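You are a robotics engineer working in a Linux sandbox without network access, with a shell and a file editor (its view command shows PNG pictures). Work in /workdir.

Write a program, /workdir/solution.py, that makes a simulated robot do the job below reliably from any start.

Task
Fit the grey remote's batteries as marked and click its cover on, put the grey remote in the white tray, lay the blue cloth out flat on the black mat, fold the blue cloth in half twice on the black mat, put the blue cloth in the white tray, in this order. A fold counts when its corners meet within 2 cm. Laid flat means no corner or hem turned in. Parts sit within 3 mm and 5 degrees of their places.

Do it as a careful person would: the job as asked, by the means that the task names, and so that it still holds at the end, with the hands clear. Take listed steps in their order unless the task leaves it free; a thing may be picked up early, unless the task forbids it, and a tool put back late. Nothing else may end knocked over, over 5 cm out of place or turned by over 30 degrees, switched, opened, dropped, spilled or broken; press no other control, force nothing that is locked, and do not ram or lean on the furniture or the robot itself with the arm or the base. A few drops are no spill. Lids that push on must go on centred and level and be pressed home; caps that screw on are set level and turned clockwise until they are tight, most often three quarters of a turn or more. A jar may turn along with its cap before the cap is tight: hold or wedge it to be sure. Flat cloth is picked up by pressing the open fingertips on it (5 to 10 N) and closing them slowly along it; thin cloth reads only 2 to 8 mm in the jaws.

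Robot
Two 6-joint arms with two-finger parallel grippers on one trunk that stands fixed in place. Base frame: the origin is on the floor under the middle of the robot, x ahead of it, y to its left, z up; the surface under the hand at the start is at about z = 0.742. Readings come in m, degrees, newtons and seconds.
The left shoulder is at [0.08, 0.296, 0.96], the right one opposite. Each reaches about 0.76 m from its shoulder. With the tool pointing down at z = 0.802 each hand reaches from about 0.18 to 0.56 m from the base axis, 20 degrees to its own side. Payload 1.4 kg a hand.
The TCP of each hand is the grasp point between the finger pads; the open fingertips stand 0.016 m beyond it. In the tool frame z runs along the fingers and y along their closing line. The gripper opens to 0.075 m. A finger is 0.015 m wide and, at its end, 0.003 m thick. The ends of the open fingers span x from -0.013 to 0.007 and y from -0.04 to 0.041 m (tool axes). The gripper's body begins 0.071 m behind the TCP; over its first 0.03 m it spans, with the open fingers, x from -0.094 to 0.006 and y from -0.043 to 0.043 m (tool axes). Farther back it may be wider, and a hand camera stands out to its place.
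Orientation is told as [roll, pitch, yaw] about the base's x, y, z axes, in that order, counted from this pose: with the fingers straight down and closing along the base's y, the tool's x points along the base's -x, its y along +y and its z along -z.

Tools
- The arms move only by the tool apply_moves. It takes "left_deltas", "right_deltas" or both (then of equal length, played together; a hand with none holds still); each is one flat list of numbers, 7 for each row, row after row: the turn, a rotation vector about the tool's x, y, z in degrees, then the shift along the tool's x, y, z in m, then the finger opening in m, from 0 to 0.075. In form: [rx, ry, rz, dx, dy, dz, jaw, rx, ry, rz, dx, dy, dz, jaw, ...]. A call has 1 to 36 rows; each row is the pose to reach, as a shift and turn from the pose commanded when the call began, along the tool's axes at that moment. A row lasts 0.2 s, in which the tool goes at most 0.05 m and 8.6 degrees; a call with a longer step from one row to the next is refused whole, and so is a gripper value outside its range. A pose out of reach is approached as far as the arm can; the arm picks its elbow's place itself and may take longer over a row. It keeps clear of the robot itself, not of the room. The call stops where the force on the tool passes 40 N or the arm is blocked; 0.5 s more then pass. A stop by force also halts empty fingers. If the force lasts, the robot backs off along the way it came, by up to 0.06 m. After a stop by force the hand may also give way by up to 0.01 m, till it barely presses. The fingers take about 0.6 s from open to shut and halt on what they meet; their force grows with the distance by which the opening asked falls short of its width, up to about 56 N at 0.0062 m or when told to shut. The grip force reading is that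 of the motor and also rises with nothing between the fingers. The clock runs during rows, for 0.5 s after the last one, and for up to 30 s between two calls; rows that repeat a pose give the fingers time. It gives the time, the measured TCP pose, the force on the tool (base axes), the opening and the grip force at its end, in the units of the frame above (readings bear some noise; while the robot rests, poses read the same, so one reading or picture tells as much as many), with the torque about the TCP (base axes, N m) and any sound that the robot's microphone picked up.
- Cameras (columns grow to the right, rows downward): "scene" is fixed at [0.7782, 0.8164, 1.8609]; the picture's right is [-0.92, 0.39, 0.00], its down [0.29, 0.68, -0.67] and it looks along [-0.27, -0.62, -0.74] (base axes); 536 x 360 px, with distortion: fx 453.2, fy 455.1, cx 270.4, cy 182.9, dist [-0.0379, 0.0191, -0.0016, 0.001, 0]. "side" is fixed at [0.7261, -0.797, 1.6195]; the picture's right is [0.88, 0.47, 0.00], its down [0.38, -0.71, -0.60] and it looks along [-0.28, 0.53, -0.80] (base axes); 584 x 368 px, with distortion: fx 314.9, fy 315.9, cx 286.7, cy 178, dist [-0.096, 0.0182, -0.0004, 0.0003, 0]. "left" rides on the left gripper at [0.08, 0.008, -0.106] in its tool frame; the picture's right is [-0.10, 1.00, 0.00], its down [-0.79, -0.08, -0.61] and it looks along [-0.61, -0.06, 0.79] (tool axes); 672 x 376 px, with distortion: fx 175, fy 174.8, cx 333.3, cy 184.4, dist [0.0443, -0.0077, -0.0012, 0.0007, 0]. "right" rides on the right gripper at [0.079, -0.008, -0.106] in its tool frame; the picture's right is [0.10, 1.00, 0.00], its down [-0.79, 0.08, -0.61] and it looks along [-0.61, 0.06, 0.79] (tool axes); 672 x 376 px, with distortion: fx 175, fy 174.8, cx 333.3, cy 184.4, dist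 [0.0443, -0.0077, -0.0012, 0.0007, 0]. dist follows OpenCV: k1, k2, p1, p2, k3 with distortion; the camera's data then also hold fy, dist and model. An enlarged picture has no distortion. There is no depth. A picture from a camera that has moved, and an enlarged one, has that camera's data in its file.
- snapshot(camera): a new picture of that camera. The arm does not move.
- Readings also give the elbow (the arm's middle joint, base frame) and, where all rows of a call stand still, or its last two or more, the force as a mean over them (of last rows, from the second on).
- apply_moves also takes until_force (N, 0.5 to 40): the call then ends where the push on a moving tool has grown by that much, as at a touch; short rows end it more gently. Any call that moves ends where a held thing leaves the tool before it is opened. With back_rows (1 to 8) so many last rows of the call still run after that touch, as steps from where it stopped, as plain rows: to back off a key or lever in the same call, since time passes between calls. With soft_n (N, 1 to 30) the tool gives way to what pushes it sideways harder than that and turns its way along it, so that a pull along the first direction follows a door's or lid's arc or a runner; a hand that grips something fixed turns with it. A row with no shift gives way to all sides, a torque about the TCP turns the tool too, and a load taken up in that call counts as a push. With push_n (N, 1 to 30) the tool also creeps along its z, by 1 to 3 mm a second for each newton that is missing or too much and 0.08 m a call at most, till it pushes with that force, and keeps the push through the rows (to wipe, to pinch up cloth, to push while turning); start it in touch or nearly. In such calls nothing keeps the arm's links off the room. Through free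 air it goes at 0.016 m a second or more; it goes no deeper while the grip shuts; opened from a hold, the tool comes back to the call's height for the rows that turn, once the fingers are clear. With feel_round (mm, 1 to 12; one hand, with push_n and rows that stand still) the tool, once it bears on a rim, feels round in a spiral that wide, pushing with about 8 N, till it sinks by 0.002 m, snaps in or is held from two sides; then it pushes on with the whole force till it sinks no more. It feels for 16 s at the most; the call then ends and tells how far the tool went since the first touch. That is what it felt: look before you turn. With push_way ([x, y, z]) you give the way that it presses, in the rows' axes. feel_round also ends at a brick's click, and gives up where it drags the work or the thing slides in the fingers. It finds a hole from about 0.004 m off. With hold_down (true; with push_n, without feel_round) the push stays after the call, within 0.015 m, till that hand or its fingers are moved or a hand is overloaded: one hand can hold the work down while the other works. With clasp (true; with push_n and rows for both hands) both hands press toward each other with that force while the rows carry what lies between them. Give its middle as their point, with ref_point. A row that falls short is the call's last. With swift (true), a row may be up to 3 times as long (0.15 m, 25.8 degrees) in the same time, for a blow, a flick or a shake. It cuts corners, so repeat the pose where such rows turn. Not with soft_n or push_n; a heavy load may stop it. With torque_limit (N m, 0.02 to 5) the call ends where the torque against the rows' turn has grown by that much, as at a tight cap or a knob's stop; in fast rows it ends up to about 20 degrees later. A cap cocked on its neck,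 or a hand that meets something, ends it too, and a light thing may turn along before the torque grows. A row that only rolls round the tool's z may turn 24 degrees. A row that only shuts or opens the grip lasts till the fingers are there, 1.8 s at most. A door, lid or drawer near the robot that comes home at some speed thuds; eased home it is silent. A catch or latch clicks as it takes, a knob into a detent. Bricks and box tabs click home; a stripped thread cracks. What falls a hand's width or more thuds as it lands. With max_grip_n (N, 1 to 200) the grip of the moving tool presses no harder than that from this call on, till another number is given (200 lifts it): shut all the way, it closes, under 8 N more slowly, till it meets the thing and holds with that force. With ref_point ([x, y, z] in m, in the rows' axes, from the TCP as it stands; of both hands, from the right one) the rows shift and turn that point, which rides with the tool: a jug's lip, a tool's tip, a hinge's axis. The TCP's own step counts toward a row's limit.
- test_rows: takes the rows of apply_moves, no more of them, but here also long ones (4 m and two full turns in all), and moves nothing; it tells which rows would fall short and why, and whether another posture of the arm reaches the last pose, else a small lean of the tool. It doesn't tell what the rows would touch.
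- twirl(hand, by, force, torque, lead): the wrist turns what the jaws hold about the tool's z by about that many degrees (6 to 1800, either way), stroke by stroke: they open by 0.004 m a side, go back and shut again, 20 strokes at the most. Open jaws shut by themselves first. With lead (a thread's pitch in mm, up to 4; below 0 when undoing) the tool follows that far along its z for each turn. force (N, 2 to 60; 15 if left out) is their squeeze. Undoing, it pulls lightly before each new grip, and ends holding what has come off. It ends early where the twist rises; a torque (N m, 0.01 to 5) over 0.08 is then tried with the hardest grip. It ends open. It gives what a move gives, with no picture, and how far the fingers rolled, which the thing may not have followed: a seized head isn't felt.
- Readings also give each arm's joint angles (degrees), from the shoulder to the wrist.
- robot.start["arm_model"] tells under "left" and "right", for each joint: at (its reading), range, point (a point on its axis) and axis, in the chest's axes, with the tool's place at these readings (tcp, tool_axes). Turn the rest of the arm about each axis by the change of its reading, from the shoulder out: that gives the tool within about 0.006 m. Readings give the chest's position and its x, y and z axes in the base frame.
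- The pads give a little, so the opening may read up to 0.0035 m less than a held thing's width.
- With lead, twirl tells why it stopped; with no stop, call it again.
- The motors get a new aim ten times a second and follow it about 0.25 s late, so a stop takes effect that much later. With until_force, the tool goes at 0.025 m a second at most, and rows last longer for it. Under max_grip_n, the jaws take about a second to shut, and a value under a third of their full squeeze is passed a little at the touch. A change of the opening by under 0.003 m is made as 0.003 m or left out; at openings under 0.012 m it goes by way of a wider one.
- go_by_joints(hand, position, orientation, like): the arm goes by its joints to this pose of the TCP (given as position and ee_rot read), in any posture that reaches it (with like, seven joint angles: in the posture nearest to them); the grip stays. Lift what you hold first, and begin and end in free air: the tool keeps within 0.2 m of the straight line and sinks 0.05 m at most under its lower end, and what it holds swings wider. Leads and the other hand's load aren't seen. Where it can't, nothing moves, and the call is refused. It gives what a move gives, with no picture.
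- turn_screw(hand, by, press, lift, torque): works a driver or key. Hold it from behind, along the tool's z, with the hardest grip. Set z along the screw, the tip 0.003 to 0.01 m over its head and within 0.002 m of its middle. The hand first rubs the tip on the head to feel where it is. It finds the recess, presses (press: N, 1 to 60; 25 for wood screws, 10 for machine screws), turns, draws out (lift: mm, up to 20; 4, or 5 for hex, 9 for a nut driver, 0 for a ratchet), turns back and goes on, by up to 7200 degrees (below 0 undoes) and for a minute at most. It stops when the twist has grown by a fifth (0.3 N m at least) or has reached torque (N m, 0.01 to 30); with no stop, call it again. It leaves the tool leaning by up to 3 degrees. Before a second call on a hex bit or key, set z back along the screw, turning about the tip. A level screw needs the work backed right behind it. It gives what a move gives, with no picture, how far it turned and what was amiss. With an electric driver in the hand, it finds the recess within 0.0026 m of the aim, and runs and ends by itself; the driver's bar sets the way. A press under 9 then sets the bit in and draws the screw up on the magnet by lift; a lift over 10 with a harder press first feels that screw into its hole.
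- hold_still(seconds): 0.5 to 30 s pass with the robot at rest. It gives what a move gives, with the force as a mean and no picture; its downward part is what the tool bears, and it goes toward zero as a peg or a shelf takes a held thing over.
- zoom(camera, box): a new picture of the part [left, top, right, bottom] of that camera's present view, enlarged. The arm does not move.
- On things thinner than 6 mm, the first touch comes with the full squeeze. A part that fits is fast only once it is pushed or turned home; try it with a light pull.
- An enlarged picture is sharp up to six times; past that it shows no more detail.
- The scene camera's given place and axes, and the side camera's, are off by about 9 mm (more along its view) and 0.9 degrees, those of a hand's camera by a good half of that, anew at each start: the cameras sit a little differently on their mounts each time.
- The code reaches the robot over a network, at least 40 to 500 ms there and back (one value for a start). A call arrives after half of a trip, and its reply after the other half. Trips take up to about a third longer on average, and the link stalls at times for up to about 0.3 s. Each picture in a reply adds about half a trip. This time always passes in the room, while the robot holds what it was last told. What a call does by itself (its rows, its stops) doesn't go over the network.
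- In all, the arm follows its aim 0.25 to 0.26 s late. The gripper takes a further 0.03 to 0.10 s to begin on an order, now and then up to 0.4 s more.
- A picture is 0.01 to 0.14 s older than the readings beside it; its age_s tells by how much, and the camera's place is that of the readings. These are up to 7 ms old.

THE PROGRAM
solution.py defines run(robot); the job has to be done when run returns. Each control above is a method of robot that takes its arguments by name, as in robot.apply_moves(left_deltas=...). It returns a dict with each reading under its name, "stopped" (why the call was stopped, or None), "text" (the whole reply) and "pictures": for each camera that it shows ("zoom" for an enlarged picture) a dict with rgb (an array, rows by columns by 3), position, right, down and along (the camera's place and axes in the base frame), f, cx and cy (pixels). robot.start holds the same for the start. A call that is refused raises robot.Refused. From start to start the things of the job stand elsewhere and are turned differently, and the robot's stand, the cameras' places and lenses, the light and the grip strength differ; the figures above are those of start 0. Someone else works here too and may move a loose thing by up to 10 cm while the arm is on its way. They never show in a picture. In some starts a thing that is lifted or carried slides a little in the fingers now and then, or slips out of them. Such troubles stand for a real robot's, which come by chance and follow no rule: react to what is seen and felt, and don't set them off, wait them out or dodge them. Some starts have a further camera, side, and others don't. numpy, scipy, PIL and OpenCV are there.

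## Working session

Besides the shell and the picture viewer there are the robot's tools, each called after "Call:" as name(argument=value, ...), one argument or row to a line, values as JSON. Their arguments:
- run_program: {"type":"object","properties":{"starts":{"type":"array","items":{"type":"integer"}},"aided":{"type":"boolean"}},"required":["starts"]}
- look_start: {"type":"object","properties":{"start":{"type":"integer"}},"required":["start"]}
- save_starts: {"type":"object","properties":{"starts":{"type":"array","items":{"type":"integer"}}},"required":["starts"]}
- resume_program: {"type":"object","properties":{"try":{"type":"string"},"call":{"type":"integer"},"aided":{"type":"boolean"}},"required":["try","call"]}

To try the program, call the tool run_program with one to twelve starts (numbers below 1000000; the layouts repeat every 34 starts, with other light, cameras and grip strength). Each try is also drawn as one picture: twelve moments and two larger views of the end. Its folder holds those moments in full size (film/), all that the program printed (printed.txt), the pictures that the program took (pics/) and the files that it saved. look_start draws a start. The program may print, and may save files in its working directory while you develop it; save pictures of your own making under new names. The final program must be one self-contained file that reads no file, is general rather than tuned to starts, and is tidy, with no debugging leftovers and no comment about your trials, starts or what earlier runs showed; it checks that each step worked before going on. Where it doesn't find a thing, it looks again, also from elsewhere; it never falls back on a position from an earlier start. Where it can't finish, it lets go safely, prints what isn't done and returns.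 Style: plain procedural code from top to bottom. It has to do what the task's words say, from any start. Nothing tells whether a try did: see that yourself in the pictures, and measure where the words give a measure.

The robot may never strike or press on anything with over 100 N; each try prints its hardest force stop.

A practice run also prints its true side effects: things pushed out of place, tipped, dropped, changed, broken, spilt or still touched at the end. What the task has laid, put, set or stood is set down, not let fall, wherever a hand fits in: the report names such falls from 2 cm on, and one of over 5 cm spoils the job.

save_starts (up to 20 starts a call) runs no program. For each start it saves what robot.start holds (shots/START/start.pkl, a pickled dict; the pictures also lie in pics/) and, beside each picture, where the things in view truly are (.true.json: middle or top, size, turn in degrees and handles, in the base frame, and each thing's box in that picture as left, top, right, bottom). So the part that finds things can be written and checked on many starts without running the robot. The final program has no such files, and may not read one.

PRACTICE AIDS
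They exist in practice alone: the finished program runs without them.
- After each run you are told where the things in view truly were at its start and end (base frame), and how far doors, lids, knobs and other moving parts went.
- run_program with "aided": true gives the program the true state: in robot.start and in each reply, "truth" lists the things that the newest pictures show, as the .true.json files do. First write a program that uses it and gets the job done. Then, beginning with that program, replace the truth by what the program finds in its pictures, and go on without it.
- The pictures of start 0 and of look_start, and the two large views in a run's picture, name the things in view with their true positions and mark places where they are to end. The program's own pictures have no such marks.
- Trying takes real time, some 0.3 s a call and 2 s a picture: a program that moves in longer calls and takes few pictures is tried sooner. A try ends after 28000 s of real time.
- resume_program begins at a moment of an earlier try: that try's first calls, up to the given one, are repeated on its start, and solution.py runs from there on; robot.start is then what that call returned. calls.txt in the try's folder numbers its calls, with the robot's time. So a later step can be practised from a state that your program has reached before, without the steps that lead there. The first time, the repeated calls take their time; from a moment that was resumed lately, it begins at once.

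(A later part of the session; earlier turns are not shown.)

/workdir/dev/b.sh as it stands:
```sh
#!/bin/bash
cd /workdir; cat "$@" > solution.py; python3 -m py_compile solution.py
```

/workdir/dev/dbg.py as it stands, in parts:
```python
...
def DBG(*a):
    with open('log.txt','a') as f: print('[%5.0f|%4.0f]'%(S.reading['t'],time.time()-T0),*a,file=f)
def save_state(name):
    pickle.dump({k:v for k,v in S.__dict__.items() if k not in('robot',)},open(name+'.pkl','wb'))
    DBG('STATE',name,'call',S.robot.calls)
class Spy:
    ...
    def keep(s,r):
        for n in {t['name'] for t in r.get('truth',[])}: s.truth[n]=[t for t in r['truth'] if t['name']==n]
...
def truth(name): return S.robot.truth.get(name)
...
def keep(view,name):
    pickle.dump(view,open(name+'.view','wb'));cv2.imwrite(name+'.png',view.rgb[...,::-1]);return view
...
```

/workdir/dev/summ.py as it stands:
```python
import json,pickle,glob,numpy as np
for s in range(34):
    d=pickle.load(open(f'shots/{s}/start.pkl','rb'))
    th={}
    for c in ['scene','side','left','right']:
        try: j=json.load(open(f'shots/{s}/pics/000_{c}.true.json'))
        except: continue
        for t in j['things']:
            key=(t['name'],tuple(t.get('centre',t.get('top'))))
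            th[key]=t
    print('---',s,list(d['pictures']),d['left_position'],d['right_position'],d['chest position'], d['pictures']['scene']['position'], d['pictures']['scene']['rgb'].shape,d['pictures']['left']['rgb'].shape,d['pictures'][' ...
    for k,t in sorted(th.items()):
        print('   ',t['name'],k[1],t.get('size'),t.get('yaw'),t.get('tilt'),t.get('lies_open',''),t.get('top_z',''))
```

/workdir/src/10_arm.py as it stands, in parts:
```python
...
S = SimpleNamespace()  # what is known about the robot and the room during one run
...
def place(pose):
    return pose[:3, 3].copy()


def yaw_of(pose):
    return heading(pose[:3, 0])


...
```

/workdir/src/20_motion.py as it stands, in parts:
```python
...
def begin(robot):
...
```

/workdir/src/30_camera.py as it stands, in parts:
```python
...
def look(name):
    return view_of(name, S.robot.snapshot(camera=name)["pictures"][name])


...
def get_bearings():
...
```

```bash
cd /workdir; cat > dev/e9.py <<'EOF'
@guard
def run(robot):
    robot=Spy(robot); begin(robot); get_bearings()
    DBG('mat',place(S.mat),yaw_of(S.mat),truth('black mat')[0]['top'],{k:v.round(2).tolist() for k,v in S.tint.items()})
    for n in S.fixed: keep(look(n),n)
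    pickle.dump(robot.truth,open('truth.pkl','wb'))
    save_state('cal')
EOF
dev/b.sh src/[123]*.py dev/dbg.py dev/e9.py; python3 dev/summ.py | cut -c1-260
```

```text
--- 0 ['scene', 'right', 'left', 'side'] [0.3706, 0.2289, 0.9585] [0.3155, -0.1038, 0.9589] [-0.0001, -0.0001, 0.96] [0.7782 0.8164 1.8609] (360, 536, 3) (376, 672, 3) 175.0
    battery cover (0.322, 0.209, 0.746) [0.061, 0.048, 0.012] -93.0 0  
    battery rest (0.319, 0.3, 0.745) [0.07, 0.066, 0.011] -90.0 0  
    black mat (0.486, -0.08, 0.742) [0.42, 0.42] -90.0 None  
    blue cloth (0.645, 0.296, 0.763) None None None 0.23 0.81
    grey remote (0.394, 0.238, 0.751) [0.17, 0.048, 0.022] -89.0 0  
    red battery (0.274, 0.236, 0.747) [0.05, 0.014, 0.015] -140.0 0  
    red battery (0.474, 0.276, 0.747) [0.05, 0.014, 0.015] 5.0 0  
    white tray (0.516, -0.465, 0.744) [0.198, 0.298] -70.0 None  
--- 1 ['scene', 'right', 'left', 'side'] [0.2933, 0.2603, 1.0226] [0.2689, -0.0073, 0.9599] [-0.0001, -0.0, 0.9599] [ 0.5423 -0.9667  1.4386] (360, 536, 3) (376, 672, 3) 175.0
    battery cover (0.288, 0.243, 0.746) [0.061, 0.048, 0.012] -81.0 0  
    battery rest (0.269, 0.35, 0.745) [0.07, 0.066, 0.011] -90.0 0  
    black mat (0.436, -0.03, 0.742) [0.42, 0.42] -90.0 None  
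    blue cloth (0.549, 0.351, 0.757) None None None 0.3 0.797
    grey remote (0.362, 0.299, 0.751) [0.17, 0.048, 0.022] -94.0 0  
    red battery (0.223, 0.281, 0.747) [0.05, 0.014, 0.015] -67.0 0  
    red battery (0.269, 0.489, 0.747) [0.05, 0.014, 0.015] 28.0 0  
    white tray (0.485, -0.418, 0.744) [0.198, 0.298] -67.0 None  
--- 2 ['scene', 'right', 'left', 'side'] [0.2823, 0.1758, 0.9965] [0.2653, -0.0507, 0.96] [0.0001, -0.0001, 0.9601] [ 0.5816 -0.8919  1.5113] (360, 536, 3) (376, 672, 3) 175.0
    battery cover (0.251, 0.209, 0.746) [0.061, 0.048, 0.012] -87.0 0  
    battery rest (0.269, 0.3, 0.745) [0.07, 0.066, 0.011] -90.0 0  
    black mat (0.436, -0.08, 0.742) [0.42, 0.42] -90.0 None  
    blue cloth (0.616, 0.302, 0.759) None None None 0.26 0.798
    grey remote (0.391, 0.263, 0.751) [0.17, 0.048, 0.022] 94.0 0  
    red battery (0.241, 0.15, 0.747) [0.05, 0.014, 0.015] -165.0 0  
    red battery (0.315, 0.407, 0.747) [0.05, 0.014, 0.015] -74.0 0  
    white tray (0.407, -0.463, 0.744) [0.198, 0.298] -75.0 None  
--- 3 ['scene', 'right', 'left', 'side'] [0.3277, 0.2217, 0.9796] [0.3204, -0.0871, 0.9597] [0.0, 0.0001, 0.96] [ 0.7776 -1.1548  1.6788] (360, 536, 3) (376, 672, 3) 175.0
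    battery cover (0.448, 0.161, 0.747) [0.061, 0.048, 0.012] 85.0 2  
    battery rest (0.319, 0.3, 0.745) [0.07, 0.066, 0.011] -90.0 0  
    black mat (0.486, -0.08, 0.742) [0.42, 0.42] -90.0 None  
    blue cloth (0.659, 0.265, 0.759) None None None 0.25 0.798
    grey remote (0.436, 0.326, 0.751) [0.17, 0.048, 0.022] -77.0 0  
    red battery (0.33, 0.211, 0.747) [0.05, 0.014, 0.015] 83.0 0  
    red battery (0.387, 0.179, 0.747) [0.05, 0.014, 0.015] -101.0 0  
    white tray (0.464, -0.469, 0.744) [0.198, 0.298] -98.0 None  
--- 4 ['scene', 'right', 'left', 'side'] [0.3531, 0.1784, 0.9586] [0.2675, -0.0538, 0.9584] [-0.0, 0.0001, 0.96] [0.5259 0.4911 1.6958] (360, 536, 3) (376, 672, 3) 175.0
    battery cover (0.332, 0.176, 0.746) [0.061, 0.048, 0.012] 167.0 0  
    battery rest (0.319, 0.3, 0.745) [0.07, 0.066, 0.011] -90.0 0  
    black mat (0.486, -0.08, 0.742) [0.42, 0.42] -90.0 None  
    blue cloth (0.661, 0.272, 0.76) None None None 0.25 0.798
    grey remote (0.406, 0.245, 0.751) [0.17, 0.048, 0.022] -90.0 0  
    red battery (0.266, 0.211, 0.747) [0.05, 0.014, 0.015] 67.0 0  
    red battery (0.499, 0.211, 0.747) [0.05, 0.014, 0.015] 94.0 0  
    white tray (0.484, -0.442, 0.744) [0.198, 0.298] -93.0 None  
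--- 5 ['scene', 'right', 'left', 'side'] [0.3298, 0.3085, 0.9594] [0.2695, -0.0363, 0.9615] [0.0, 0.0001, 0.96] [ 0.7661 -1.1391  1.6983] (360, 536, 3) (376, 672, 3) 175.0
    battery cover (0.246, 0.233, 0.746) [0.061, 0.048, 0.012] -108.0 0  
    battery rest (0.269, 0.35, 0.745) [0.07, 0.066, 0.011] -90.0 0  
    black mat (0.436, -0.03, 0.742) [0.42, 0.42] -90.0 None  
    blue cloth (0.554, 0.313, 0.762) None None None 0.24 0.803
    grey remote (0.374, 0.261, 0.752) [0.17, 0.048, 0.022] -105.0 1  
    red battery (0.229, 0.31, 0.747) [0.05, 0.014, 0.015] -67.0 45  
    red battery (0.373, 0.436, 0.747) [0.05, 0.014, 0.015] -39.0 0  
    white tray (0.502, -0.415, 0.744) [0.198, 0.298] -71.0 None  
--- 6 ['scene', 'right', 'left', 'side'] [0.3331, 0.2131, 0.9591] [0.3142, -0.1058, 0.9596] [-0.0002, 0.0001, 0.9598] [ 0.675  -1.2478  1.5889] (360, 536, 3) (376, 672, 3) 175.0
    battery cover (0.303, 0.148, 0.746) [0.061, 0.048, 0.012] -129.0 0  
    battery rest (0.319, 0.25, 0.745) [0.07, 0.066, 0.011] -90.0 0  
    black mat (0.486, -0.13, 0.742) [0.42, 0.42] -90.0 None  
    blue cloth (0.642, 0.252, 0.763) None None None 0.22 0.818
    grey remote (0.435, 0.175, 0.751) [0.17, 0.048, 0.022] -81.0 0  
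    red battery (0.342, 0.366, 0.747) [0.05, 0.014, 0.015] -64.0 0  
    red battery (0.525, 0.309, 0.747) [0.05, 0.014, 0.015] 86.0 0  
    white tray (0.47, -0.489, 0.744) [0.198, 0.298] -96.0 None  
--- 7 ['scene', 'right', 'left', 'side'] [0.297, 0.1474, 1.0154] [0.2662, -0.0725, 1.0079] [-0.0, -0.0, 0.96] [ 0.6143 -0.7586  1.6476] (360, 536, 3) (376, 672, 3) 175.0
    battery cover (0.291, 0.175, 0.746) [0.061, 0.048, 0.012] 105.0 0  
    battery rest (0.319, 0.3, 0.745) [0.07, 0.066, 0.011] -90.0 0  
    black mat (0.486, -0.08, 0.742) [0.42, 0.42] -90.0 None  
    blue cloth (0.641, 0.314, 0.761) None None None 0.25 0.803
    grey remote (0.45, 0.211, 0.752) [0.17, 0.048, 0.022] -77.0 1  
    red battery (0.295, 0.245, 0.747) [0.05, 0.014, 0.015] 2.0 0  
    red battery (0.472, 0.393, 0.747) [0.05, 0.014, 0.015] -5.0 0  
    white tray (0.45, -0.471, 0.744) [0.198, 0.298] -105.0 None  
--- 8 ['scene', 'right', 'left', 'side'] [0.2352, 0.4864, 1.0194] [0.2674, -0.0578, 0.9578] [-0.0001, 0.0001, 0.9602] [0.7971 0.5436 1.7273] (360, 536, 3) (376, 672, 3) 175.0
    battery cover (0.329, 0.208, 0.746) [0.061, 0.048, 0.012] -85.0 0  
    battery rest (0.319, 0.3, 0.745) [0.07, 0.066, 0.011] -90.0 0  
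    black mat (0.486, -0.08, 0.742) [0.42, 0.42] -90.0 None  
    blue cloth (0.645, 0.216, 0.76) None None None 0.26 0.798
    grey remote (0.406, 0.234, 0.751) [0.17, 0.048, 0.022] -92.0 0  
    red battery (0.283, 0.205, 0.747) [0.05, 0.014, 0.015] -93.0 0  
    red battery (0.48, 0.271, 0.747) [0.05, 0.014, 0.015] 59.0 0  
    white tray (0.534, -0.468, 0.744) [0.198, 0.298] -84.0 None  
--- 9 ['scene', 'right', 'left', 'side'] [0.2724, 0.4487, 1.0179] [0.2483, -0.1079, 1.0168] [-0.0, -0.0003, 0.9601] [ 0.3173 -0.8677  1.6071] (360, 536, 3) (376, 672, 3) 175.0
    battery cover (0.297, 0.072, 0.746) [0.061, 0.048, 0.012] -79.0 0  
    battery rest (0.371, 0.237, 0.745) [0.07, 0.066, 0.011] -84.0 0  
    black mat (0.486, -0.18, 0.742) [0.42, 0.42] -90.0 None  
    blue cloth (0.615, 0.141, 0.767) None None None 0.21 0.835
    grey remote (0.404, 0.045, 0.753) [0.17, 0.048, 0.022] 116.0 1  
    red battery (0.354, 0.203, 0.755) [0.05, 0.014, 0.015] 95.0 9  
    red battery (0.46, 0.181, 0.747) [0.05, 0.014, 0.015] -167.0 0  
    white tray (0.504, -0.526, 0.744) [0.198, 0.298] -90.0 None  
--- 10 ['scene', 'right', 'left', 'side'] [0.2235, 0.5017, 0.9969] [0.2667, -0.055, 0.9918] [0.0, 0.0001, 0.96] [ 0.5899 -0.7207  1.6531] (360, 536, 3) (376, 672, 3) 175.0
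    battery cover (0.53, 0.24, 0.746) [0.061, 0.048, 0.012] 72.0 0  
    battery rest (0.369, 0.35, 0.745) [0.07, 0.066, 0.011] -90.0 0  
    black mat (0.536, -0.03, 0.742) [0.42, 0.42] -90.0 None  
    blue cloth (0.687, 0.319, 0.766) None None None 0.2 0.821
    grey remote (0.456, 0.295, 0.751) [0.17, 0.048, 0.022] -90.0 0  
    red battery (0.311, 0.287, 0.747) [0.05, 0.014, 0.015] -90.0 0  
    red battery (0.353, 0.207, 0.747) [0.05, 0.014, 0.015] -140.0 0  
    white tray (0.507, -0.42, 0.744) [0.198, 0.298] -86.0 None  
--- 11 ['scene', 'right', 'left', 'side'] [0.3459, 0.1909, 0.9595] [0.3176, -0.0977, 0.9595] [0.0, -0.0002, 0.9599] [ 0.7348 -0.6767  1.6856] (360, 536, 3) (376, 672, 3) 175.0
    battery cover (0.507, 0.281, 0.746) [0.061, 0.048, 0.012] -65.0 0  
    battery rest (0.369, 0.25, 0.745) [0.07, 0.066, 0.011] -90.0 0  
    black mat (0.536, -0.13, 0.742) [0.42, 0.42] -90.0 None  
    blue cloth (0.638, 0.22, 0.761) None None None 0.23 0.8
    grey remote (0.436, 0.161, 0.751) [0.17, 0.048, 0.022] -170.0 0  
    red battery (0.386, 0.301, 0.747) [0.05, 0.014, 0.015] -176.0 0  
    red battery (0.43, 0.247, 0.747) [0.05, 0.014, 0.015] 88.0 0  
    white tray (0.485, -0.506, 0.744) [0.198, 0.298] -95.0 None  
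--- 12 ['scene', 'right', 'left', 'side'] [0.3469, 0.2951, 0.9583] [0.2667, -0.0582, 0.959] [0.0001, 0.0, 0.96] [0.4976 0.9455 1.8604] (360, 536, 3) (376, 672, 3) 175.0
    battery cover (0.235, 0.164, 0.746) [0.061, 0.048, 0.012] 91.0 0  
    battery rest (0.219, 0.3, 0.745) [0.07, 0.066, 0.011] -90.0 0  
    black mat (0.386, -0.08, 0.742) [0.42, 0.42] -90.0 None  
    blue cloth (0.57, 0.272, 0.76) None None None 0.25 0.8
    grey remote (0.362, 0.276, 0.751) [0.17, 0.048, 0.022] -86.0 0  
    red battery (0.194, 0.224, 0.747) [0.05, 0.014, 0.015] 14.0 0  
    red battery (0.295, 0.444, 0.747) [0.05, 0.014, 0.015] 165.0 0  
    white tray (0.383, -0.463, 0.744) [0.198, 0.298] -81.0 None  
--- 13 ['scene', 'right', 'left', 'side'] [0.3072, 0.2482, 0.9591] [0.2696, -0.0465, 0.9592] [0.0001, 0.0001, 0.9599] [0.782  0.5093 1.6705] (360, 536, 3) (376, 672, 3) 175.0
    battery cover (0.317, 0.175, 0.746) [0.061, 0.048, 0.012] 19.0 0  
    battery rest (0.319, 0.3, 0.745) [0.07, 0.066, 0.011] -90.0 0  
    black mat (0.486, -0.08, 0.742) [0.42, 0.42] -90.0 None  
    blue cloth (0.654, 0.244, 0.759) None None None 0.26 0.797
    grey remote (0.464, 0.182, 0.752) [0.17, 0.048, 0.022] 83.0 1  
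    red battery (0.315, 0.414, 0.747) [0.05, 0.014, 0.015] 20.0 0  
    red battery (0.403, 0.435, 0.747) [0.05, 0.014, 0.015] 47.0 0  
    white tray (0.465, -0.444, 0.744) [0.198, 0.298] -90.0 None  
--- 14 ['scene', 'right', 'left', 'side'] [0.3107, 0.3245, 1.0027] [0.2701, -0.0177, 0.9813] [-0.0, -0.0002, 0.9601] [ 0.7114 -0.6805  1.642 ] (360, 536, 3) (376, 672, 3) 175.0
    battery cover (0.303, 0.319, 0.746) [0.061, 0.048, 0.012] -171.0 0  
    battery rest (0.269, 0.4, 0.745) [0.07, 0.066, 0.011] -90.0 0  
    black mat (0.436, 0.02, 0.742) [0.42, 0.42] -90.0 None  
    blue cloth (0.606, 0.339, 0.761) None None None 0.25 0.798
    grey remote (0.415, 0.453, 0.751) [0.17, 0.048, 0.022] 96.0 0  
    red battery (0.252, 0.497, 0.747) [0.05, 0.014, 0.015] -23.0 0  
    red battery (0.296, 0.246, 0.748) [0.05, 0.014, 0.015] -79.0 3  
    white tray (0.509, -0.366, 0.744) [0.198, 0.298] -76.0 None  
--- 15 ['scene', 'right', 'left', 'side'] [0.3508, 0.1789, 0.9581] [0.3132, -0.1064, 0.9889] [-0.0001, -0.0001, 0.9599] [ 0.48   -0.8486  1.6075] (360, 536, 3) (376, 672, 3) 175.0
    battery cover (0.353, 0.073, 0.746) [0.061, 0.048, 0.012] 159.0 0  
    battery rest (0.366, 0.244, 0.745) [0.07, 0.066, 0.011] -102.0 0  
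    black mat (0.536, -0.18, 0.742) [0.42, 0.42] -90.0 None  
    blue cloth (0.718, 0.204, 0.761) None None None 0.26 0.803
    grey remote (0.497, 0.149, 0.751) [0.17, 0.048, 0.022] -85.0 0  
    red battery (0.419, 0.17, 0.747) [0.05, 0.014, 0.015] -115.0 73  
    red battery (0.479, 0.266, 0.747) [0.05, 0.014, 0.015] 20.0 0  
    white tray (0.551, -0.524, 0.744) [0.198, 0.298] -91.0 None  
--- 16 ['scene', 'right', 'left', 'side'] [0.3575, 0.2239, 0.9581] [0.2611, -0.0744, 0.9846] [-0.0, 0.0, 0.9598] [ 0.6506 -0.6053  1.7039] (360, 536, 3) (376, 672, 3) 175.0
    battery cover (0.256, 0.104, 0.747) [0.061, 0.048, 0.012] 28.0 3  
    battery rest (0.263, 0.24, 0.745) [0.07, 0.066, 0.011] -94.0 0  
    black mat (0.436, -0.13, 0.742) [0.42, 0.42] -90.0 None  
    blue cloth (0.57, 0.183, 0.76) None None None 0.26 0.801
    grey remote (0.352, 0.213, 0.751) [0.17, 0.048, 0.022] -87.0 0  
    red battery (0.252, 0.266, 0.755) [0.05, 0.014, 0.015] 12.0 9  
    red battery (0.444, 0.129, 0.747) [0.05, 0.014, 0.015] 81.0 0  
    white tray (0.38, -0.498, 0.744) [0.198, 0.298] -91.0 None  
--- 17 ['scene', 'right', 'left', 'side'] [0.3066, 0.2505, 1.0256] [0.2672, -0.0368, 0.9595] [-0.0002, -0.0002, 0.96] [ 0.7482 -0.8584  1.9937] (360, 536, 3) (376, 672, 3) 175.0
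    battery cover (0.416, 0.171, 0.746) [0.061, 0.048, 0.012] 93.0 0  
    battery rest (0.319, 0.3, 0.745) [0.07, 0.066, 0.011] -90.0 0  
    black mat (0.486, -0.08, 0.742) [0.42, 0.42] -90.0 None  
    blue cloth (0.629, 0.25, 0.759) None None None 0.27 0.799
    grey remote (0.461, 0.391, 0.751) [0.17, 0.048, 0.022] -89.0 0  
    red battery (0.375, 0.401, 0.747) [0.05, 0.014, 0.015] 148.0 0  
    red battery (0.386, 0.278, 0.747) [0.05, 0.014, 0.015] 66.0 0  
    white tray (0.492, -0.452, 0.744) [0.198, 0.298] -99.0 None  
--- 18 ['scene', 'right', 'left', 'side'] [0.2638, 0.0766, 1.005] [0.2798, -0.1799, 1.0265] [0.0, 0.0, 0.9601] [ 0.6401 -0.9594  1.4399] (360, 536, 3) (376, 672, 3) 175.0
    battery cover (0.214, 0.052, 0.747) [0.061, 0.048, 0.012] 23.0 3  
    battery rest (0.203, 0.22, 0.745) [0.07, 0.066, 0.011] -79.0 0  
    black mat (0.386, -0.18, 0.742) [0.42, 0.42] -90.0 None  
    blue cloth (0.554, 0.18, 0.759) None None None 0.24 0.796
    grey remote (0.308, 0.123, 0.751) [0.17, 0.048, 0.022] -86.0 0  
    red battery (0.195, 0.137, 0.747) [0.05, 0.014, 0.015] 93.0 0  
    red battery (0.226, 0.297, 0.747) [0.05, 0.014, 0.015] -169.0 91  
    white tray (0.354, -0.569, 0.744) [0.198, 0.298] -89.0 None  
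--- 19 ['scene', 'right', 'left', 'side'] [0.2985, 0.1487, 1.0035] [0.2581, -0.0801, 1.0069] [-0.0, -0.0, 0.96] [ 0.425  -0.8048  1.5952] (360, 536, 3) (376, 672, 3) 175.0
    battery cover (0.252, 0.104, 0.747) [0.061, 0.048, 0.012] -78.0 2  
    battery rest (0.273, 0.228, 0.745) [0.07, 0.066, 0.011] -80.0 0  
    black mat (0.436, -0.13, 0.742) [0.42, 0.42] -90.0 None  
    blue cloth (0.554, 0.213, 0.762) None None None 0.24 0.803
    grey remote (0.405, 0.134, 0.752) [0.17, 0.048, 0.022] -96.0 1  
    red battery (0.325, 0.144, 0.747) [0.05, 0.014, 0.015] 133.0 0  
    red battery (0.328, 0.21, 0.752) [0.05, 0.014, 0.015] -162.0 11  
    white tray (0.43, -0.47, 0.744) [0.198, 0.298] -90.0 None  
--- 20 ['scene', 'right', 'left', 'side'] [0.322, 0.2273, 0.9832] [0.261, -0.0701, 1.0015] [-0.0001, 0.0001, 0.96] [ 0.5262 -0.7861  1.66  ] (360, 536, 3) (376, 672, 3) 175.0
    battery cover (0.328, 0.156, 0.747) [0.061, 0.048, 0.012] 58.0 3  
    battery rest (0.376, 0.286, 0.745) [0.07, 0.066, 0.011] -89.0 0  
    black mat (0.486, -0.08, 0.742) [0.42, 0.42] -90.0 None  
    blue cloth (0.657, 0.243, 0.766) None None None 0.2 0.843
    grey remote (0.461, 0.243, 0.751) [0.17, 0.048, 0.022] 89.0 0  
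    red battery (0.294, 0.325, 0.747) [0.05, 0.014, 0.015] 33.0 0  
    red battery (0.346, 0.245, 0.754) [0.05, 0.014, 0.015] 99.0 130  
    white tray (0.465, -0.462, 0.744) [0.198, 0.298] -75.0 None  
--- 21 ['scene', 'right', 'left', 'side'] [0.3517, 0.2593, 0.9798] [0.3228, -0.0851, 0.9589] [0.0, -0.0002, 0.96] [ 0.7634 -0.8272  1.4269] (360, 536, 3) (376, 672, 3) 175.0
    battery cover (0.239, 0.147, 0.747) [0.061, 0.048, 0.012] -43.0 3  
    battery rest (0.269, 0.3, 0.745) [0.07, 0.066, 0.011] -90.0 0  
    black mat (0.436, -0.08, 0.742) [0.42, 0.42] -90.0 None  
    blue cloth (0.609, 0.31, 0.762) None None None 0.25 0.81
    grey remote (0.346, 0.176, 0.753) [0.17, 0.048, 0.022] 89.0 1  
    red battery (0.279, 0.232, 0.747) [0.05, 0.014, 0.015] -48.0 0  
    red battery (0.431, 0.272, 0.747) [0.05, 0.014, 0.015] -117.0 0  
    white tray (0.4, -0.469, 0.744) [0.198, 0.298] -88.0 None  
--- 22 ['scene', 'right', 'left', 'side'] [0.3308, 0.2154, 0.9585] [0.2678, -0.0349, 0.9593] [0.0001, -0.0001, 0.96] [0.6762 0.6488 1.5942] (360, 536, 3) (376, 672, 3) 175.0
    battery cover (0.367, 0.191, 0.746) [0.061, 0.048, 0.012] -168.0 0  
    battery rest (0.353, 0.277, 0.745) [0.07, 0.066, 0.011] -83.0 0  
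    black mat (0.536, -0.08, 0.742) [0.42, 0.42] -90.0 None  
    blue cloth (0.651, 0.352, 0.758) None None None 0.3 0.798
    grey remote (0.497, 0.28, 0.751) [0.17, 0.048, 0.022] -86.0 0  
    red battery (0.373, 0.279, 0.755) [0.05, 0.014, 0.015] -83.0 1  
    red battery (0.534, 0.415, 0.747) [0.05, 0.014, 0.015] 0.0 0  
    white tray (0.51, -0.47, 0.744) [0.198, 0.298] -105.0 None  
--- 23 ['scene', 'right', 'left', 'side'] [0.2985, 0.3407, 0.9585] [0.2699, -0.0156, 0.984] [0.0, -0.0, 0.96] [0.7079 0.9388 1.86  ] (360, 536, 3) (376, 672, 3) 175.0
    battery cover (0.319, 0.29, 0.746) [0.061, 0.048, 0.012] -60.0 0  
    battery rest (0.319, 0.4, 0.745) [0.07, 0.066, 0.011] -90.0 0  
    black mat (0.486, 0.02, 0.742) [0.42, 0.42] -90.0 None  
    blue cloth (0.641, 0.418, 0.76) None None None 0.27 0.806
    grey remote (0.426, 0.32, 0.751) [0.17, 0.048, 0.022] -100.0 0  
    red battery (0.305, 0.473, 0.747) [0.05, 0.014, 0.015] -157.0 0  
    red battery (0.44, 0.507, 0.747) [0.05, 0.014, 0.015] 65.0 0  
    white tray (0.442, -0.325, 0.744) [0.198, 0.298] -89.0 None  
    white tray (0.442, -0.325, 0.752) [0.21, 0.31, 0.025] -89.0 0  
--- 24 ['scene', 'right', 'left', 'side'] [0.3527, 0.178, 0.9595] [0.2636, -0.0636, 0.9815] [0.0, 0.0, 0.9599] [ 0.4397 -0.9463  1.4161] (360, 536, 3) (376, 672, 3) 175.0
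    battery cover (0.488, 0.122, 0.746) [0.061, 0.048, 0.012] 18.0 0  
    battery rest (0.376, 0.292, 0.745) [0.07, 0.066, 0.011] -78.0 0  
    black mat (0.536, -0.13, 0.742) [0.42, 0.42] -90.0 None  
    blue cloth (0.708, 0.231, 0.762) None None None 0.23 0.801
    grey remote (0.499, 0.305, 0.751) [0.17, 0.048, 0.022] 84.0 0  
    red battery (0.396, 0.296, 0.755) [0.05, 0.014, 0.015] -78.0 1  
    red battery (0.403, 0.207, 0.747) [0.05, 0.014, 0.015] 97.0 0  
    white tray (0.49, -0.474, 0.744) [0.198, 0.298] -88.0 None  
--- 25 ['scene', 'right', 'left', 'side'] [0.298, 0.2593, 0.9787] [0.2683, -0.0428, 0.9605] [-0.0001, 0.0001, 0.9601] [0.5545 1.4904 1.9217] (360, 536, 3) (376, 672, 3) 175.0
    battery cover (0.281, 0.232, 0.746) [0.061, 0.048, 0.012] -1.0 0  
    battery rest (0.269, 0.35, 0.745) [0.07, 0.066, 0.011] -90.0 0  
    black mat (0.436, -0.03, 0.742) [0.42, 0.42] -90.0 None  
    blue cloth (0.602, 0.357, 0.758) None None None 0.29 0.8
    grey remote (0.387, 0.29, 0.751) [0.17, 0.048, 0.022] -79.0 0  
    red battery (0.224, 0.259, 0.747) [0.05, 0.014, 0.015] -85.0 0  
    red battery (0.332, 0.468, 0.747) [0.05, 0.014, 0.015] 97.0 0  
    white tray (0.512, -0.38, 0.744) [0.198, 0.298] -95.0 None  
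--- 26 ['scene', 'right', 'left', 'side'] [0.3246, 0.227, 0.9579] [0.31, -0.1205, 0.9582] [0.0001, 0.0001, 0.9599] [0.6116 1.0214 1.6492] (360, 536, 3) (376, 672, 3) 175.0
    battery cover (0.195, 0.153, 0.746) [0.061, 0.048, 0.012] -42.0 0  
    battery rest (0.219, 0.25, 0.745) [0.07, 0.066, 0.011] -90.0 0  
    black mat (0.386, -0.13, 0.742) [0.42, 0.42] -90.0 None  
    blue cloth (0.488, 0.231, 0.765) None None None 0.21 0.84
    grey remote (0.338, 0.209, 0.751) [0.17, 0.048, 0.022] -80.0 0  
    red battery (0.238, 0.169, 0.747) [0.05, 0.014, 0.015] -60.0 0  
    red battery (0.272, 0.384, 0.747) [0.05, 0.014, 0.015] 141.0 0  
    white tray (0.394, -0.481, 0.744) [0.198, 0.298] -95.0 None  
    white tray (0.394, -0.481, 0.752) [0.21, 0.31, 0.025] -95.0 0  
--- 27 ['scene', 'right', 'left', 'side'] [0.3174, 0.3691, 0.9593] [0.2692, 0.0196, 0.9605] [0.0001, -0.0001, 0.96] [0.5431 0.8977 1.3901] (360, 536, 3) (376, 672, 3) 175.0
    battery cover (0.263, 0.507, 0.746) [0.061, 0.048, 0.012] 44.0 0  
    battery rest (0.28, 0.389, 0.745) [0.07, 0.066, 0.011] -92.0 0  
    black mat (0.436, 0.02, 0.742) [0.42, 0.42] -90.0 None  
    blue cloth (0.591, 0.357, 0.759) None None None 0.27 0.801
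    grey remote (0.381, 0.461, 0.751) [0.17, 0.048, 0.022] 108.0 0  
    red battery (0.22, 0.387, 0.747) [0.05, 0.014, 0.015] -94.0 166  
    red battery (0.335, 0.294, 0.747) [0.05, 0.014, 0.015] 50.0 0  
    white tray (0.395, -0.324, 0.744) [0.198, 0.298] -87.0 None  
    white tray (0.395, -0.324, 0.752) [0.21, 0.31, 0.025] -87.0 0  
--- 28 ['scene', 'right', 'left', 'side'] [0.2861, 0.172, 1.0132] [0.3103, -0.1161, 0.9587] [-0.0, 0.0001, 0.9599] [0.6993 0.4113 1.7116] (360, 536, 3) (376, 672, 3) 175.0
    battery cover (0.334, 0.132, 0.746) [0.061, 0.048, 0.012] 106.0 0  
    battery rest (0.314, 0.283, 0.745) [0.07, 0.066, 0.011] -117.0 0  
    black mat (0.486, -0.13, 0.742) [0.42, 0.42] -90.0 None  
    blue cloth (0.64, 0.217, 0.762) None None None 0.22 0.805
    grey remote (0.406, 0.195, 0.751) [0.17, 0.048, 0.022] -90.0 0  
    red battery (0.278, 0.334, 0.747) [0.05, 0.014, 0.015] 29.0 171  
    red battery (0.478, 0.183, 0.747) [0.05, 0.014, 0.015] -89.0 0  
    white tray (0.459, -0.502, 0.744) [0.198, 0.298] -105.0 None  
--- 29 ['scene', 'right', 'left', 'side'] [0.308, 0.1295, 0.9601] [0.3015, -0.1411, 0.9591] [0.0002, -0.0, 0.9601] [0.7604 0.3453 1.7368] (360, 536, 3) (376, 672, 3) 175.0
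    battery cover (0.316, 0.142, 0.746) [0.061, 0.048, 0.012] -115.0 0  
    battery rest (0.319, 0.25, 0.745) [0.07, 0.066, 0.011] -90.0 0  
    black mat (0.486, -0.13, 0.742) [0.42, 0.42] -90.0 None  
    blue cloth (0.63, 0.217, 0.761) None None None 0.25 0.805
    grey remote (0.437, 0.266, 0.751) [0.17, 0.048, 0.022] -107.0 0  
    red battery (0.279, 0.179, 0.747) [0.05, 0.014, 0.015] 51.0 0  
    red battery (0.396, 0.129, 0.747) [0.05, 0.014, 0.015] -95.0 0  
    white tray (0.517, -0.489, 0.744) [0.198, 0.298] -86.0 None  
--- 30 ['scene', 'right', 'left', 'side'] [0.3485, 0.1878, 0.9593] [0.3225, -0.0814, 0.96] [-0.0, -0.0002, 0.9601] [0.4573 0.6014 1.6483] (360, 536, 3) (376, 672, 3) 175.0
    battery cover (0.389, 0.143, 0.747) [0.061, 0.048, 0.012] -114.0 2  
    battery rest (0.319, 0.3, 0.745) [0.07, 0.066, 0.011] -90.0 0  
    black mat (0.486, -0.08, 0.742) [0.42, 0.42] -90.0 None  
    blue cloth (0.65, 0.262, 0.763) None None None 0.22 0.805
    grey remote (0.455, 0.304, 0.751) [0.17, 0.048, 0.022] 103.0 0  
    red battery (0.279, 0.18, 0.747) [0.05, 0.014, 0.015] -86.0 0  
    red battery (0.321, 0.181, 0.747) [0.05, 0.014, 0.015] -115.0 0  
    white tray (0.464, -0.457, 0.744) [0.198, 0.298] -84.0 None  
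--- 31 ['scene', 'right', 'left', 'side'] [0.2499, 0.4808, 0.9767] [0.3128, -0.1135, 0.9863] [-0.0, 0.0001, 0.9601] [ 0.5787 -0.8614  1.5156] (360, 536, 3) (376, 672, 3) 175.0
    battery cover (0.386, 0.17, 0.746) [0.061, 0.048, 0.012] 11.0 0  
    battery rest (0.356, 0.265, 0.745) [0.07, 0.066, 0.011] -90.0 0  
    black mat (0.536, -0.13, 0.742) [0.42, 0.42] -90.0 None  
    blue cloth (0.661, 0.203, 0.766) None None None 0.21 0.824
    grey remote (0.475, 0.154, 0.752) [0.17, 0.048, 0.022] -92.0 1  
    red battery (0.34, 0.311, 0.753) [0.05, 0.014, 0.015] -95.0 17  
    red battery (0.512, 0.322, 0.747) [0.05, 0.014, 0.015] -101.0 0  
    white tray (0.502, -0.468, 0.744) [0.198, 0.298] -92.0 None  
--- 32 ['scene', 'right', 'left', 'side'] [0.3224, 0.3327, 1.0159] [0.2688, -0.0445, 0.9618] [0.0, -0.0004, 0.96] [ 0.7099 -0.8505  1.9169] (360, 536, 3) (376, 672, 3) 175.0
    battery cover (0.282, 0.249, 0.746) [0.061, 0.048, 0.012] -128.0 0  
    battery rest (0.269, 0.35, 0.745) [0.07, 0.066, 0.011] -90.0 0  
    black mat (0.436, -0.03, 0.742) [0.42, 0.42] -90.0 None  
    blue cloth (0.62, 0.319, 0.761) None None None 0.26 0.799
    grey remote (0.411, 0.383, 0.751) [0.17, 0.048, 0.022] -84.0 0  
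    red battery (0.252, 0.427, 0.747) [0.05, 0.014, 0.015] 158.0 0  
    red battery (0.347, 0.246, 0.747) [0.05, 0.014, 0.015] -80.0 0  
    white tray (0.377, -0.421, 0.744) [0.198, 0.298] -89.0 None  
--- 33 ['scene', 'right', 'left', 'side'] [0.2486, 0.4839, 0.955] [0.2603, -0.0777, 0.9911] [0.0, -0.0, 0.9599] [ 0.5729 -0.7027  1.7245] (360, 536, 3) (376, 672, 3) 175.0
    battery cover (0.359, 0.159, 0.746) [0.061, 0.048, 0.012] 25.0 0  
    battery rest (0.369, 0.25, 0.745) [0.07, 0.066, 0.011] -90.0 0  
    black mat (0.536, -0.13, 0.742) [0.42, 0.42] -90.0 None  
    blue cloth (0.686, 0.179, 0.761) None None None 0.24 0.801
    grey remote (0.45, 0.194, 0.751) [0.17, 0.048, 0.022] -89.0 0  
    red battery (0.503, 0.346, 0.747) [0.05, 0.014, 0.015] -22.0 0  
    red battery (0.527, 0.284, 0.747) [0.05, 0.014, 0.015] -85.0 0  
    white tray (0.518, -0.485, 0.744) [0.198, 0.298] -86.0 None  
```

Call:
run_program(
  starts=[0,9,11,20,5,27],
  aided=true,
)

```text
start 0: the program ran to its end; ended at 78 s after 39 calls; force stops 0; side effects: none; picture: runs/026_start0/film.png
truly, at the start (base frame, m): grey remote middle [0.394, 0.238, 0.751], turned -89.0 degrees; red battery middle [0.274, 0.236, 0.747], turned -140.0 degrees; red battery middle [0.474, 0.276, 0.747], turned 5.0 degrees; battery cover middle [0.322, 0.209, 0.746], turned -93.0 degrees; white tray top [0.516, -0.465, 0.744], turned -70.0 degrees; blue cloth middle [0.645, 0.296, 0.763], its own corners [[0.549, 0.357, 0.741], [0.558, 0.257, 0.741], [0.701, 0.225, 0.746], [0.655, 0.39, 0.741]], 23% lying open; black mat top [0.486, -0.08, 0.742], turned -90.0 degrees; battery rest middle [0.319, 0.3, 0.745], turned -90.0 degrees
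truly, at the end (base frame, m): grey remote middle [0.394, 0.238, 0.751], turned -89.0 degrees; red battery middle [0.274, 0.236, 0.747], turned -140.0 degrees; red battery middle [0.474, 0.276, 0.747], turned 5.0 degrees; battery cover middle [0.322, 0.209, 0.746], turned -93.0 degrees; white tray top [0.516, -0.465, 0.744], turned -70.0 degrees; blue cloth middle [0.645, 0.296, 0.763], its own corners [[0.549, 0.357, 0.741], [0.558, 0.257, 0.741], [0.701, 0.225, 0.746], [0.655, 0.39, 0.741]], 23% lying open; black mat top [0.486, -0.08, 0.742], turned -90.0 degrees; battery rest middle [0.319, 0.3, 0.745], turned -90.0 degrees; white tray middle [0.516, -0.465, 0.752], turned -70.0 degrees; round lens middle [0.336, -0.755, 0.758], turned -90.0 degrees; round lens middle [0.386, -0.755, 0.758], turned -90.0 degrees

start 9: the program ran to its end; ended at 73 s after 39 calls; force stops 0; side effects: none; picture: runs/026_start9/film.png
truly, at the start (base frame, m): grey remote middle [0.404, 0.045, 0.753], turned 116.0 degrees; red battery middle [0.354, 0.203, 0.755], turned 95.0 degrees; red battery middle [0.46, 0.181, 0.747], turned -167.0 degrees; battery cover middle [0.297, 0.072, 0.746], turned -79.0 degrees; white tray top [0.504, -0.526, 0.744], turned -90.0 degrees; blue cloth middle [0.615, 0.141, 0.767], its own corners [[0.514, 0.179, 0.749], [0.556, 0.065, 0.741], [0.679, 0.111, 0.741], [0.604, 0.243, 0.741]], 21% lying open; black mat top [0.486, -0.18, 0.742], turned -90.0 degrees; battery rest middle [0.371, 0.237, 0.745], turned -84.0 degrees
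truly, at the end (base frame, m): grey remote middle [0.404, 0.045, 0.753], turned 116.0 degrees; red battery middle [0.354, 0.203, 0.755], turned 95.0 degrees; red battery middle [0.46, 0.181, 0.747], turned -167.0 degrees; battery cover middle [0.297, 0.072, 0.746], turned -79.0 degrees; white tray top [0.504, -0.526, 0.744], turned -90.0 degrees; blue cloth middle [0.615, 0.141, 0.767], its own corners [[0.514, 0.179, 0.749], [0.556, 0.065, 0.741], [0.679, 0.111, 0.741], [0.604, 0.243, 0.741]], 21% lying open; black mat top [0.486, -0.18, 0.742], turned -90.0 degrees; battery rest middle [0.371, 0.237, 0.745], turned -84.0 degrees; white tray middle [0.504, -0.526, 0.752], turned -90.0 degrees

start 11: the program ran to its end; ended at 76 s after 39 calls; force stops 0; side effects: none; picture: runs/026_start11/film.png
truly, at the start (base frame, m): grey remote middle [0.436, 0.161, 0.751], turned -170.0 degrees; red battery middle [0.43, 0.247, 0.747], turned 88.0 degrees; red battery middle [0.386, 0.301, 0.747], turned -176.0 degrees; battery cover middle [0.507, 0.281, 0.746], turned -65.0 degrees; white tray top [0.485, -0.506, 0.744], turned -95.0 degrees; blue cloth middle [0.638, 0.22, 0.761], its own corners [[0.545, 0.268, 0.741], [0.565, 0.168, 0.744], [0.69, 0.179, 0.741], [0.609, 0.29, 0.746]], 23% lying open; black mat top [0.536, -0.13, 0.742], turned -90.0 degrees; battery rest middle [0.369, 0.25, 0.745], turned -90.0 degrees
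truly, at the end (base frame, m): grey remote middle [0.436, 0.161, 0.751], turned -170.0 degrees; red battery middle [0.43, 0.247, 0.747], turned 88.0 degrees; red battery middle [0.386, 0.301, 0.747], turned -176.0 degrees; battery cover middle [0.507, 0.281, 0.746], turned -65.0 degrees; white tray top [0.485, -0.506, 0.744], turned -95.0 degrees; blue cloth middle [0.638, 0.22, 0.761], its own corners [[0.545, 0.268, 0.741], [0.565, 0.168, 0.744], [0.69, 0.179, 0.741], [0.609, 0.29, 0.746]], 23% lying open; black mat top [0.536, -0.13, 0.742], turned -90.0 degrees; battery rest middle [0.369, 0.25, 0.745], turned -90.0 degrees; white tray middle [0.485, -0.506, 0.752], turned -95.0 degrees

start 20: the program ran to its end; ended at 81 s after 39 calls; force stops 0; side effects: none; picture: runs/026_start20/film.png
truly, at the start (base frame, m): grey remote middle [0.461, 0.243, 0.751], turned 89.0 degrees; red battery middle [0.346, 0.245, 0.754], turned 99.0 degrees; red battery middle [0.294, 0.325, 0.747], turned 33.0 degrees; battery cover middle [0.328, 0.156, 0.747], turned 58.0 degrees; white tray top [0.465, -0.462, 0.744], turned -75.0 degrees; blue cloth middle [0.657, 0.243, 0.766], its own corners [[0.554, 0.263, 0.749], [0.603, 0.159, 0.741], [0.717, 0.22, 0.743], [0.663, 0.336, 0.741]], 20% lying open; black mat top [0.486, -0.08, 0.742], turned -90.0 degrees; battery rest middle [0.376, 0.286, 0.745], turned -89.0 degrees
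truly, at the end (base frame, m): grey remote middle [0.461, 0.243, 0.751], turned 89.0 degrees; red battery middle [0.346, 0.245, 0.754], turned 99.0 degrees; red battery middle [0.294, 0.325, 0.747], turned 33.0 degrees; battery cover middle [0.328, 0.156, 0.747], turned 58.0 degrees; white tray top [0.465, -0.462, 0.744], turned -75.0 degrees; blue cloth middle [0.657, 0.243, 0.766], its own corners [[0.554, 0.263, 0.749], [0.603, 0.159, 0.741], [0.717, 0.22, 0.743], [0.663, 0.336, 0.741]], 20% lying open; black mat top [0.486, -0.08, 0.742], turned -90.0 degrees; battery rest middle [0.376, 0.286, 0.745], turned -89.0 degrees; white tray middle [0.465, -0.462, 0.752], turned -75.0 degrees; round lens middle [0.336, -0.755, 0.758], turned -90.0 degrees; round lens middle [0.386, -0.755, 0.758], turned -90.0 degrees

start 5: the program ran to its end; ended at 86 s after 37 calls; force stops 0; side effects: none; picture: runs/026_start5/film.png
truly, at the start (base frame, m): grey remote middle [0.374, 0.261, 0.752], turned -105.0 degrees; red battery middle [0.229, 0.31, 0.747], turned -67.0 degrees; red battery middle [0.373, 0.436, 0.747], turned -39.0 degrees; battery cover middle [0.246, 0.233, 0.746], turned -108.0 degrees; white tray top [0.502, -0.415, 0.744], turned -71.0 degrees; blue cloth middle [0.554, 0.313, 0.762], its own corners [[0.455, 0.348, 0.741], [0.481, 0.244, 0.741], [0.615, 0.288, 0.742], [0.55, 0.426, 0.741]], 24% lying open; black mat top [0.436, -0.03, 0.742], turned -90.0 degrees; battery rest middle [0.269, 0.35, 0.745], turned -90.0 degrees
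truly, at the end (base frame, m): grey remote middle [0.374, 0.261, 0.752], turned -105.0 degrees; red battery middle [0.229, 0.31, 0.747], turned -67.0 degrees; red battery middle [0.373, 0.436, 0.747], turned -39.0 degrees; battery cover middle [0.246, 0.233, 0.746], turned -108.0 degrees; white tray top [0.502, -0.415, 0.744], turned -71.0 degrees; blue cloth middle [0.554, 0.313, 0.762], its own corners [[0.455, 0.348, 0.741], [0.481, 0.244, 0.741], [0.615, 0.288, 0.742], [0.55, 0.426, 0.741]], 24% lying open; black mat top [0.436, -0.03, 0.742], turned -90.0 degrees; battery rest middle [0.269, 0.35, 0.745], turned -90.0 degrees; white tray middle [0.502, -0.415, 0.752], turned -71.0 degrees; round lens middle [0.286, -0.705, 0.758], turned -90.0 degrees; round lens middle [0.336, -0.705, 0.758], turned -90.0 degrees; round lens middle [0.286, -0.745, 0.758], turned -90.0 degrees; round lens middle [0.336, -0.745, 0.758], turned -90.0 degrees; round lens middle [0.286, -0.785, 0.758], turned -90.0 degrees; round lens middle [0.336, -0.785, 0.758], turned -90.0 degrees

start 27: the program ran to its end; ended at 70 s after 37 calls; force stops 0; side effects: none; picture: runs/026_start27/film.png
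truly, at the start (base frame, m): grey remote middle [0.381, 0.461, 0.751], turned 108.0 degrees; red battery middle [0.22, 0.387, 0.747], turned -94.0 degrees; red battery middle [0.335, 0.294, 0.747], turned 50.0 degrees; battery cover middle [0.263, 0.507, 0.746], turned 44.0 degrees; white tray top [0.395, -0.324, 0.744], turned -87.0 degrees; blue cloth middle [0.591, 0.357, 0.759], its own corners [[0.485, 0.419, 0.741], [0.5, 0.297, 0.741], [0.631, 0.311, 0.741], [0.595, 0.452, 0.748]], 27% lying open; black mat top [0.436, 0.02, 0.742], turned -90.0 degrees; battery rest middle [0.28, 0.389, 0.745], turned -92.0 degrees; white tray middle [0.395, -0.324, 0.752], turned -87.0 degrees
truly, at the end (base frame, m): grey remote middle [0.381, 0.461, 0.751], turned 108.0 degrees; red battery middle [0.22, 0.387, 0.747], turned -94.0 degrees; red battery middle [0.335, 0.294, 0.747], turned 50.0 degrees; battery cover middle [0.263, 0.507, 0.746], turned 44.0 degrees; white tray top [0.395, -0.324, 0.744], turned -87.0 degrees; blue cloth middle [0.591, 0.357, 0.759], its own corners [[0.485, 0.419, 0.741], [0.5, 0.297, 0.741], [0.631, 0.311, 0.741], [0.595, 0.452, 0.748]], 27% lying open; black mat top [0.436, 0.02, 0.742], turned -90.0 degrees; battery rest middle [0.28, 0.389, 0.745], turned -92.0 degrees; white tray middle [0.395, -0.324, 0.752], turned -87.0 degrees; round lens middle [0.286, -0.655, 0.758], turned -90.0 degrees; round lens middle [0.336, -0.655, 0.758], turned -90.0 degrees; round lens middle [0.286, -0.695, 0.758], turned -90.0 degrees; round lens middle [0.336, -0.695, 0.758], turned -90.0 degrees; round lens middle [0.286, -0.735, 0.758], turned -90.0 degrees; round lens middle [0.336, -0.735, 0.758], turned -90.0 degrees; peg board middle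 [0.311, -0.755, 0.748], turned -90.0 degrees
```

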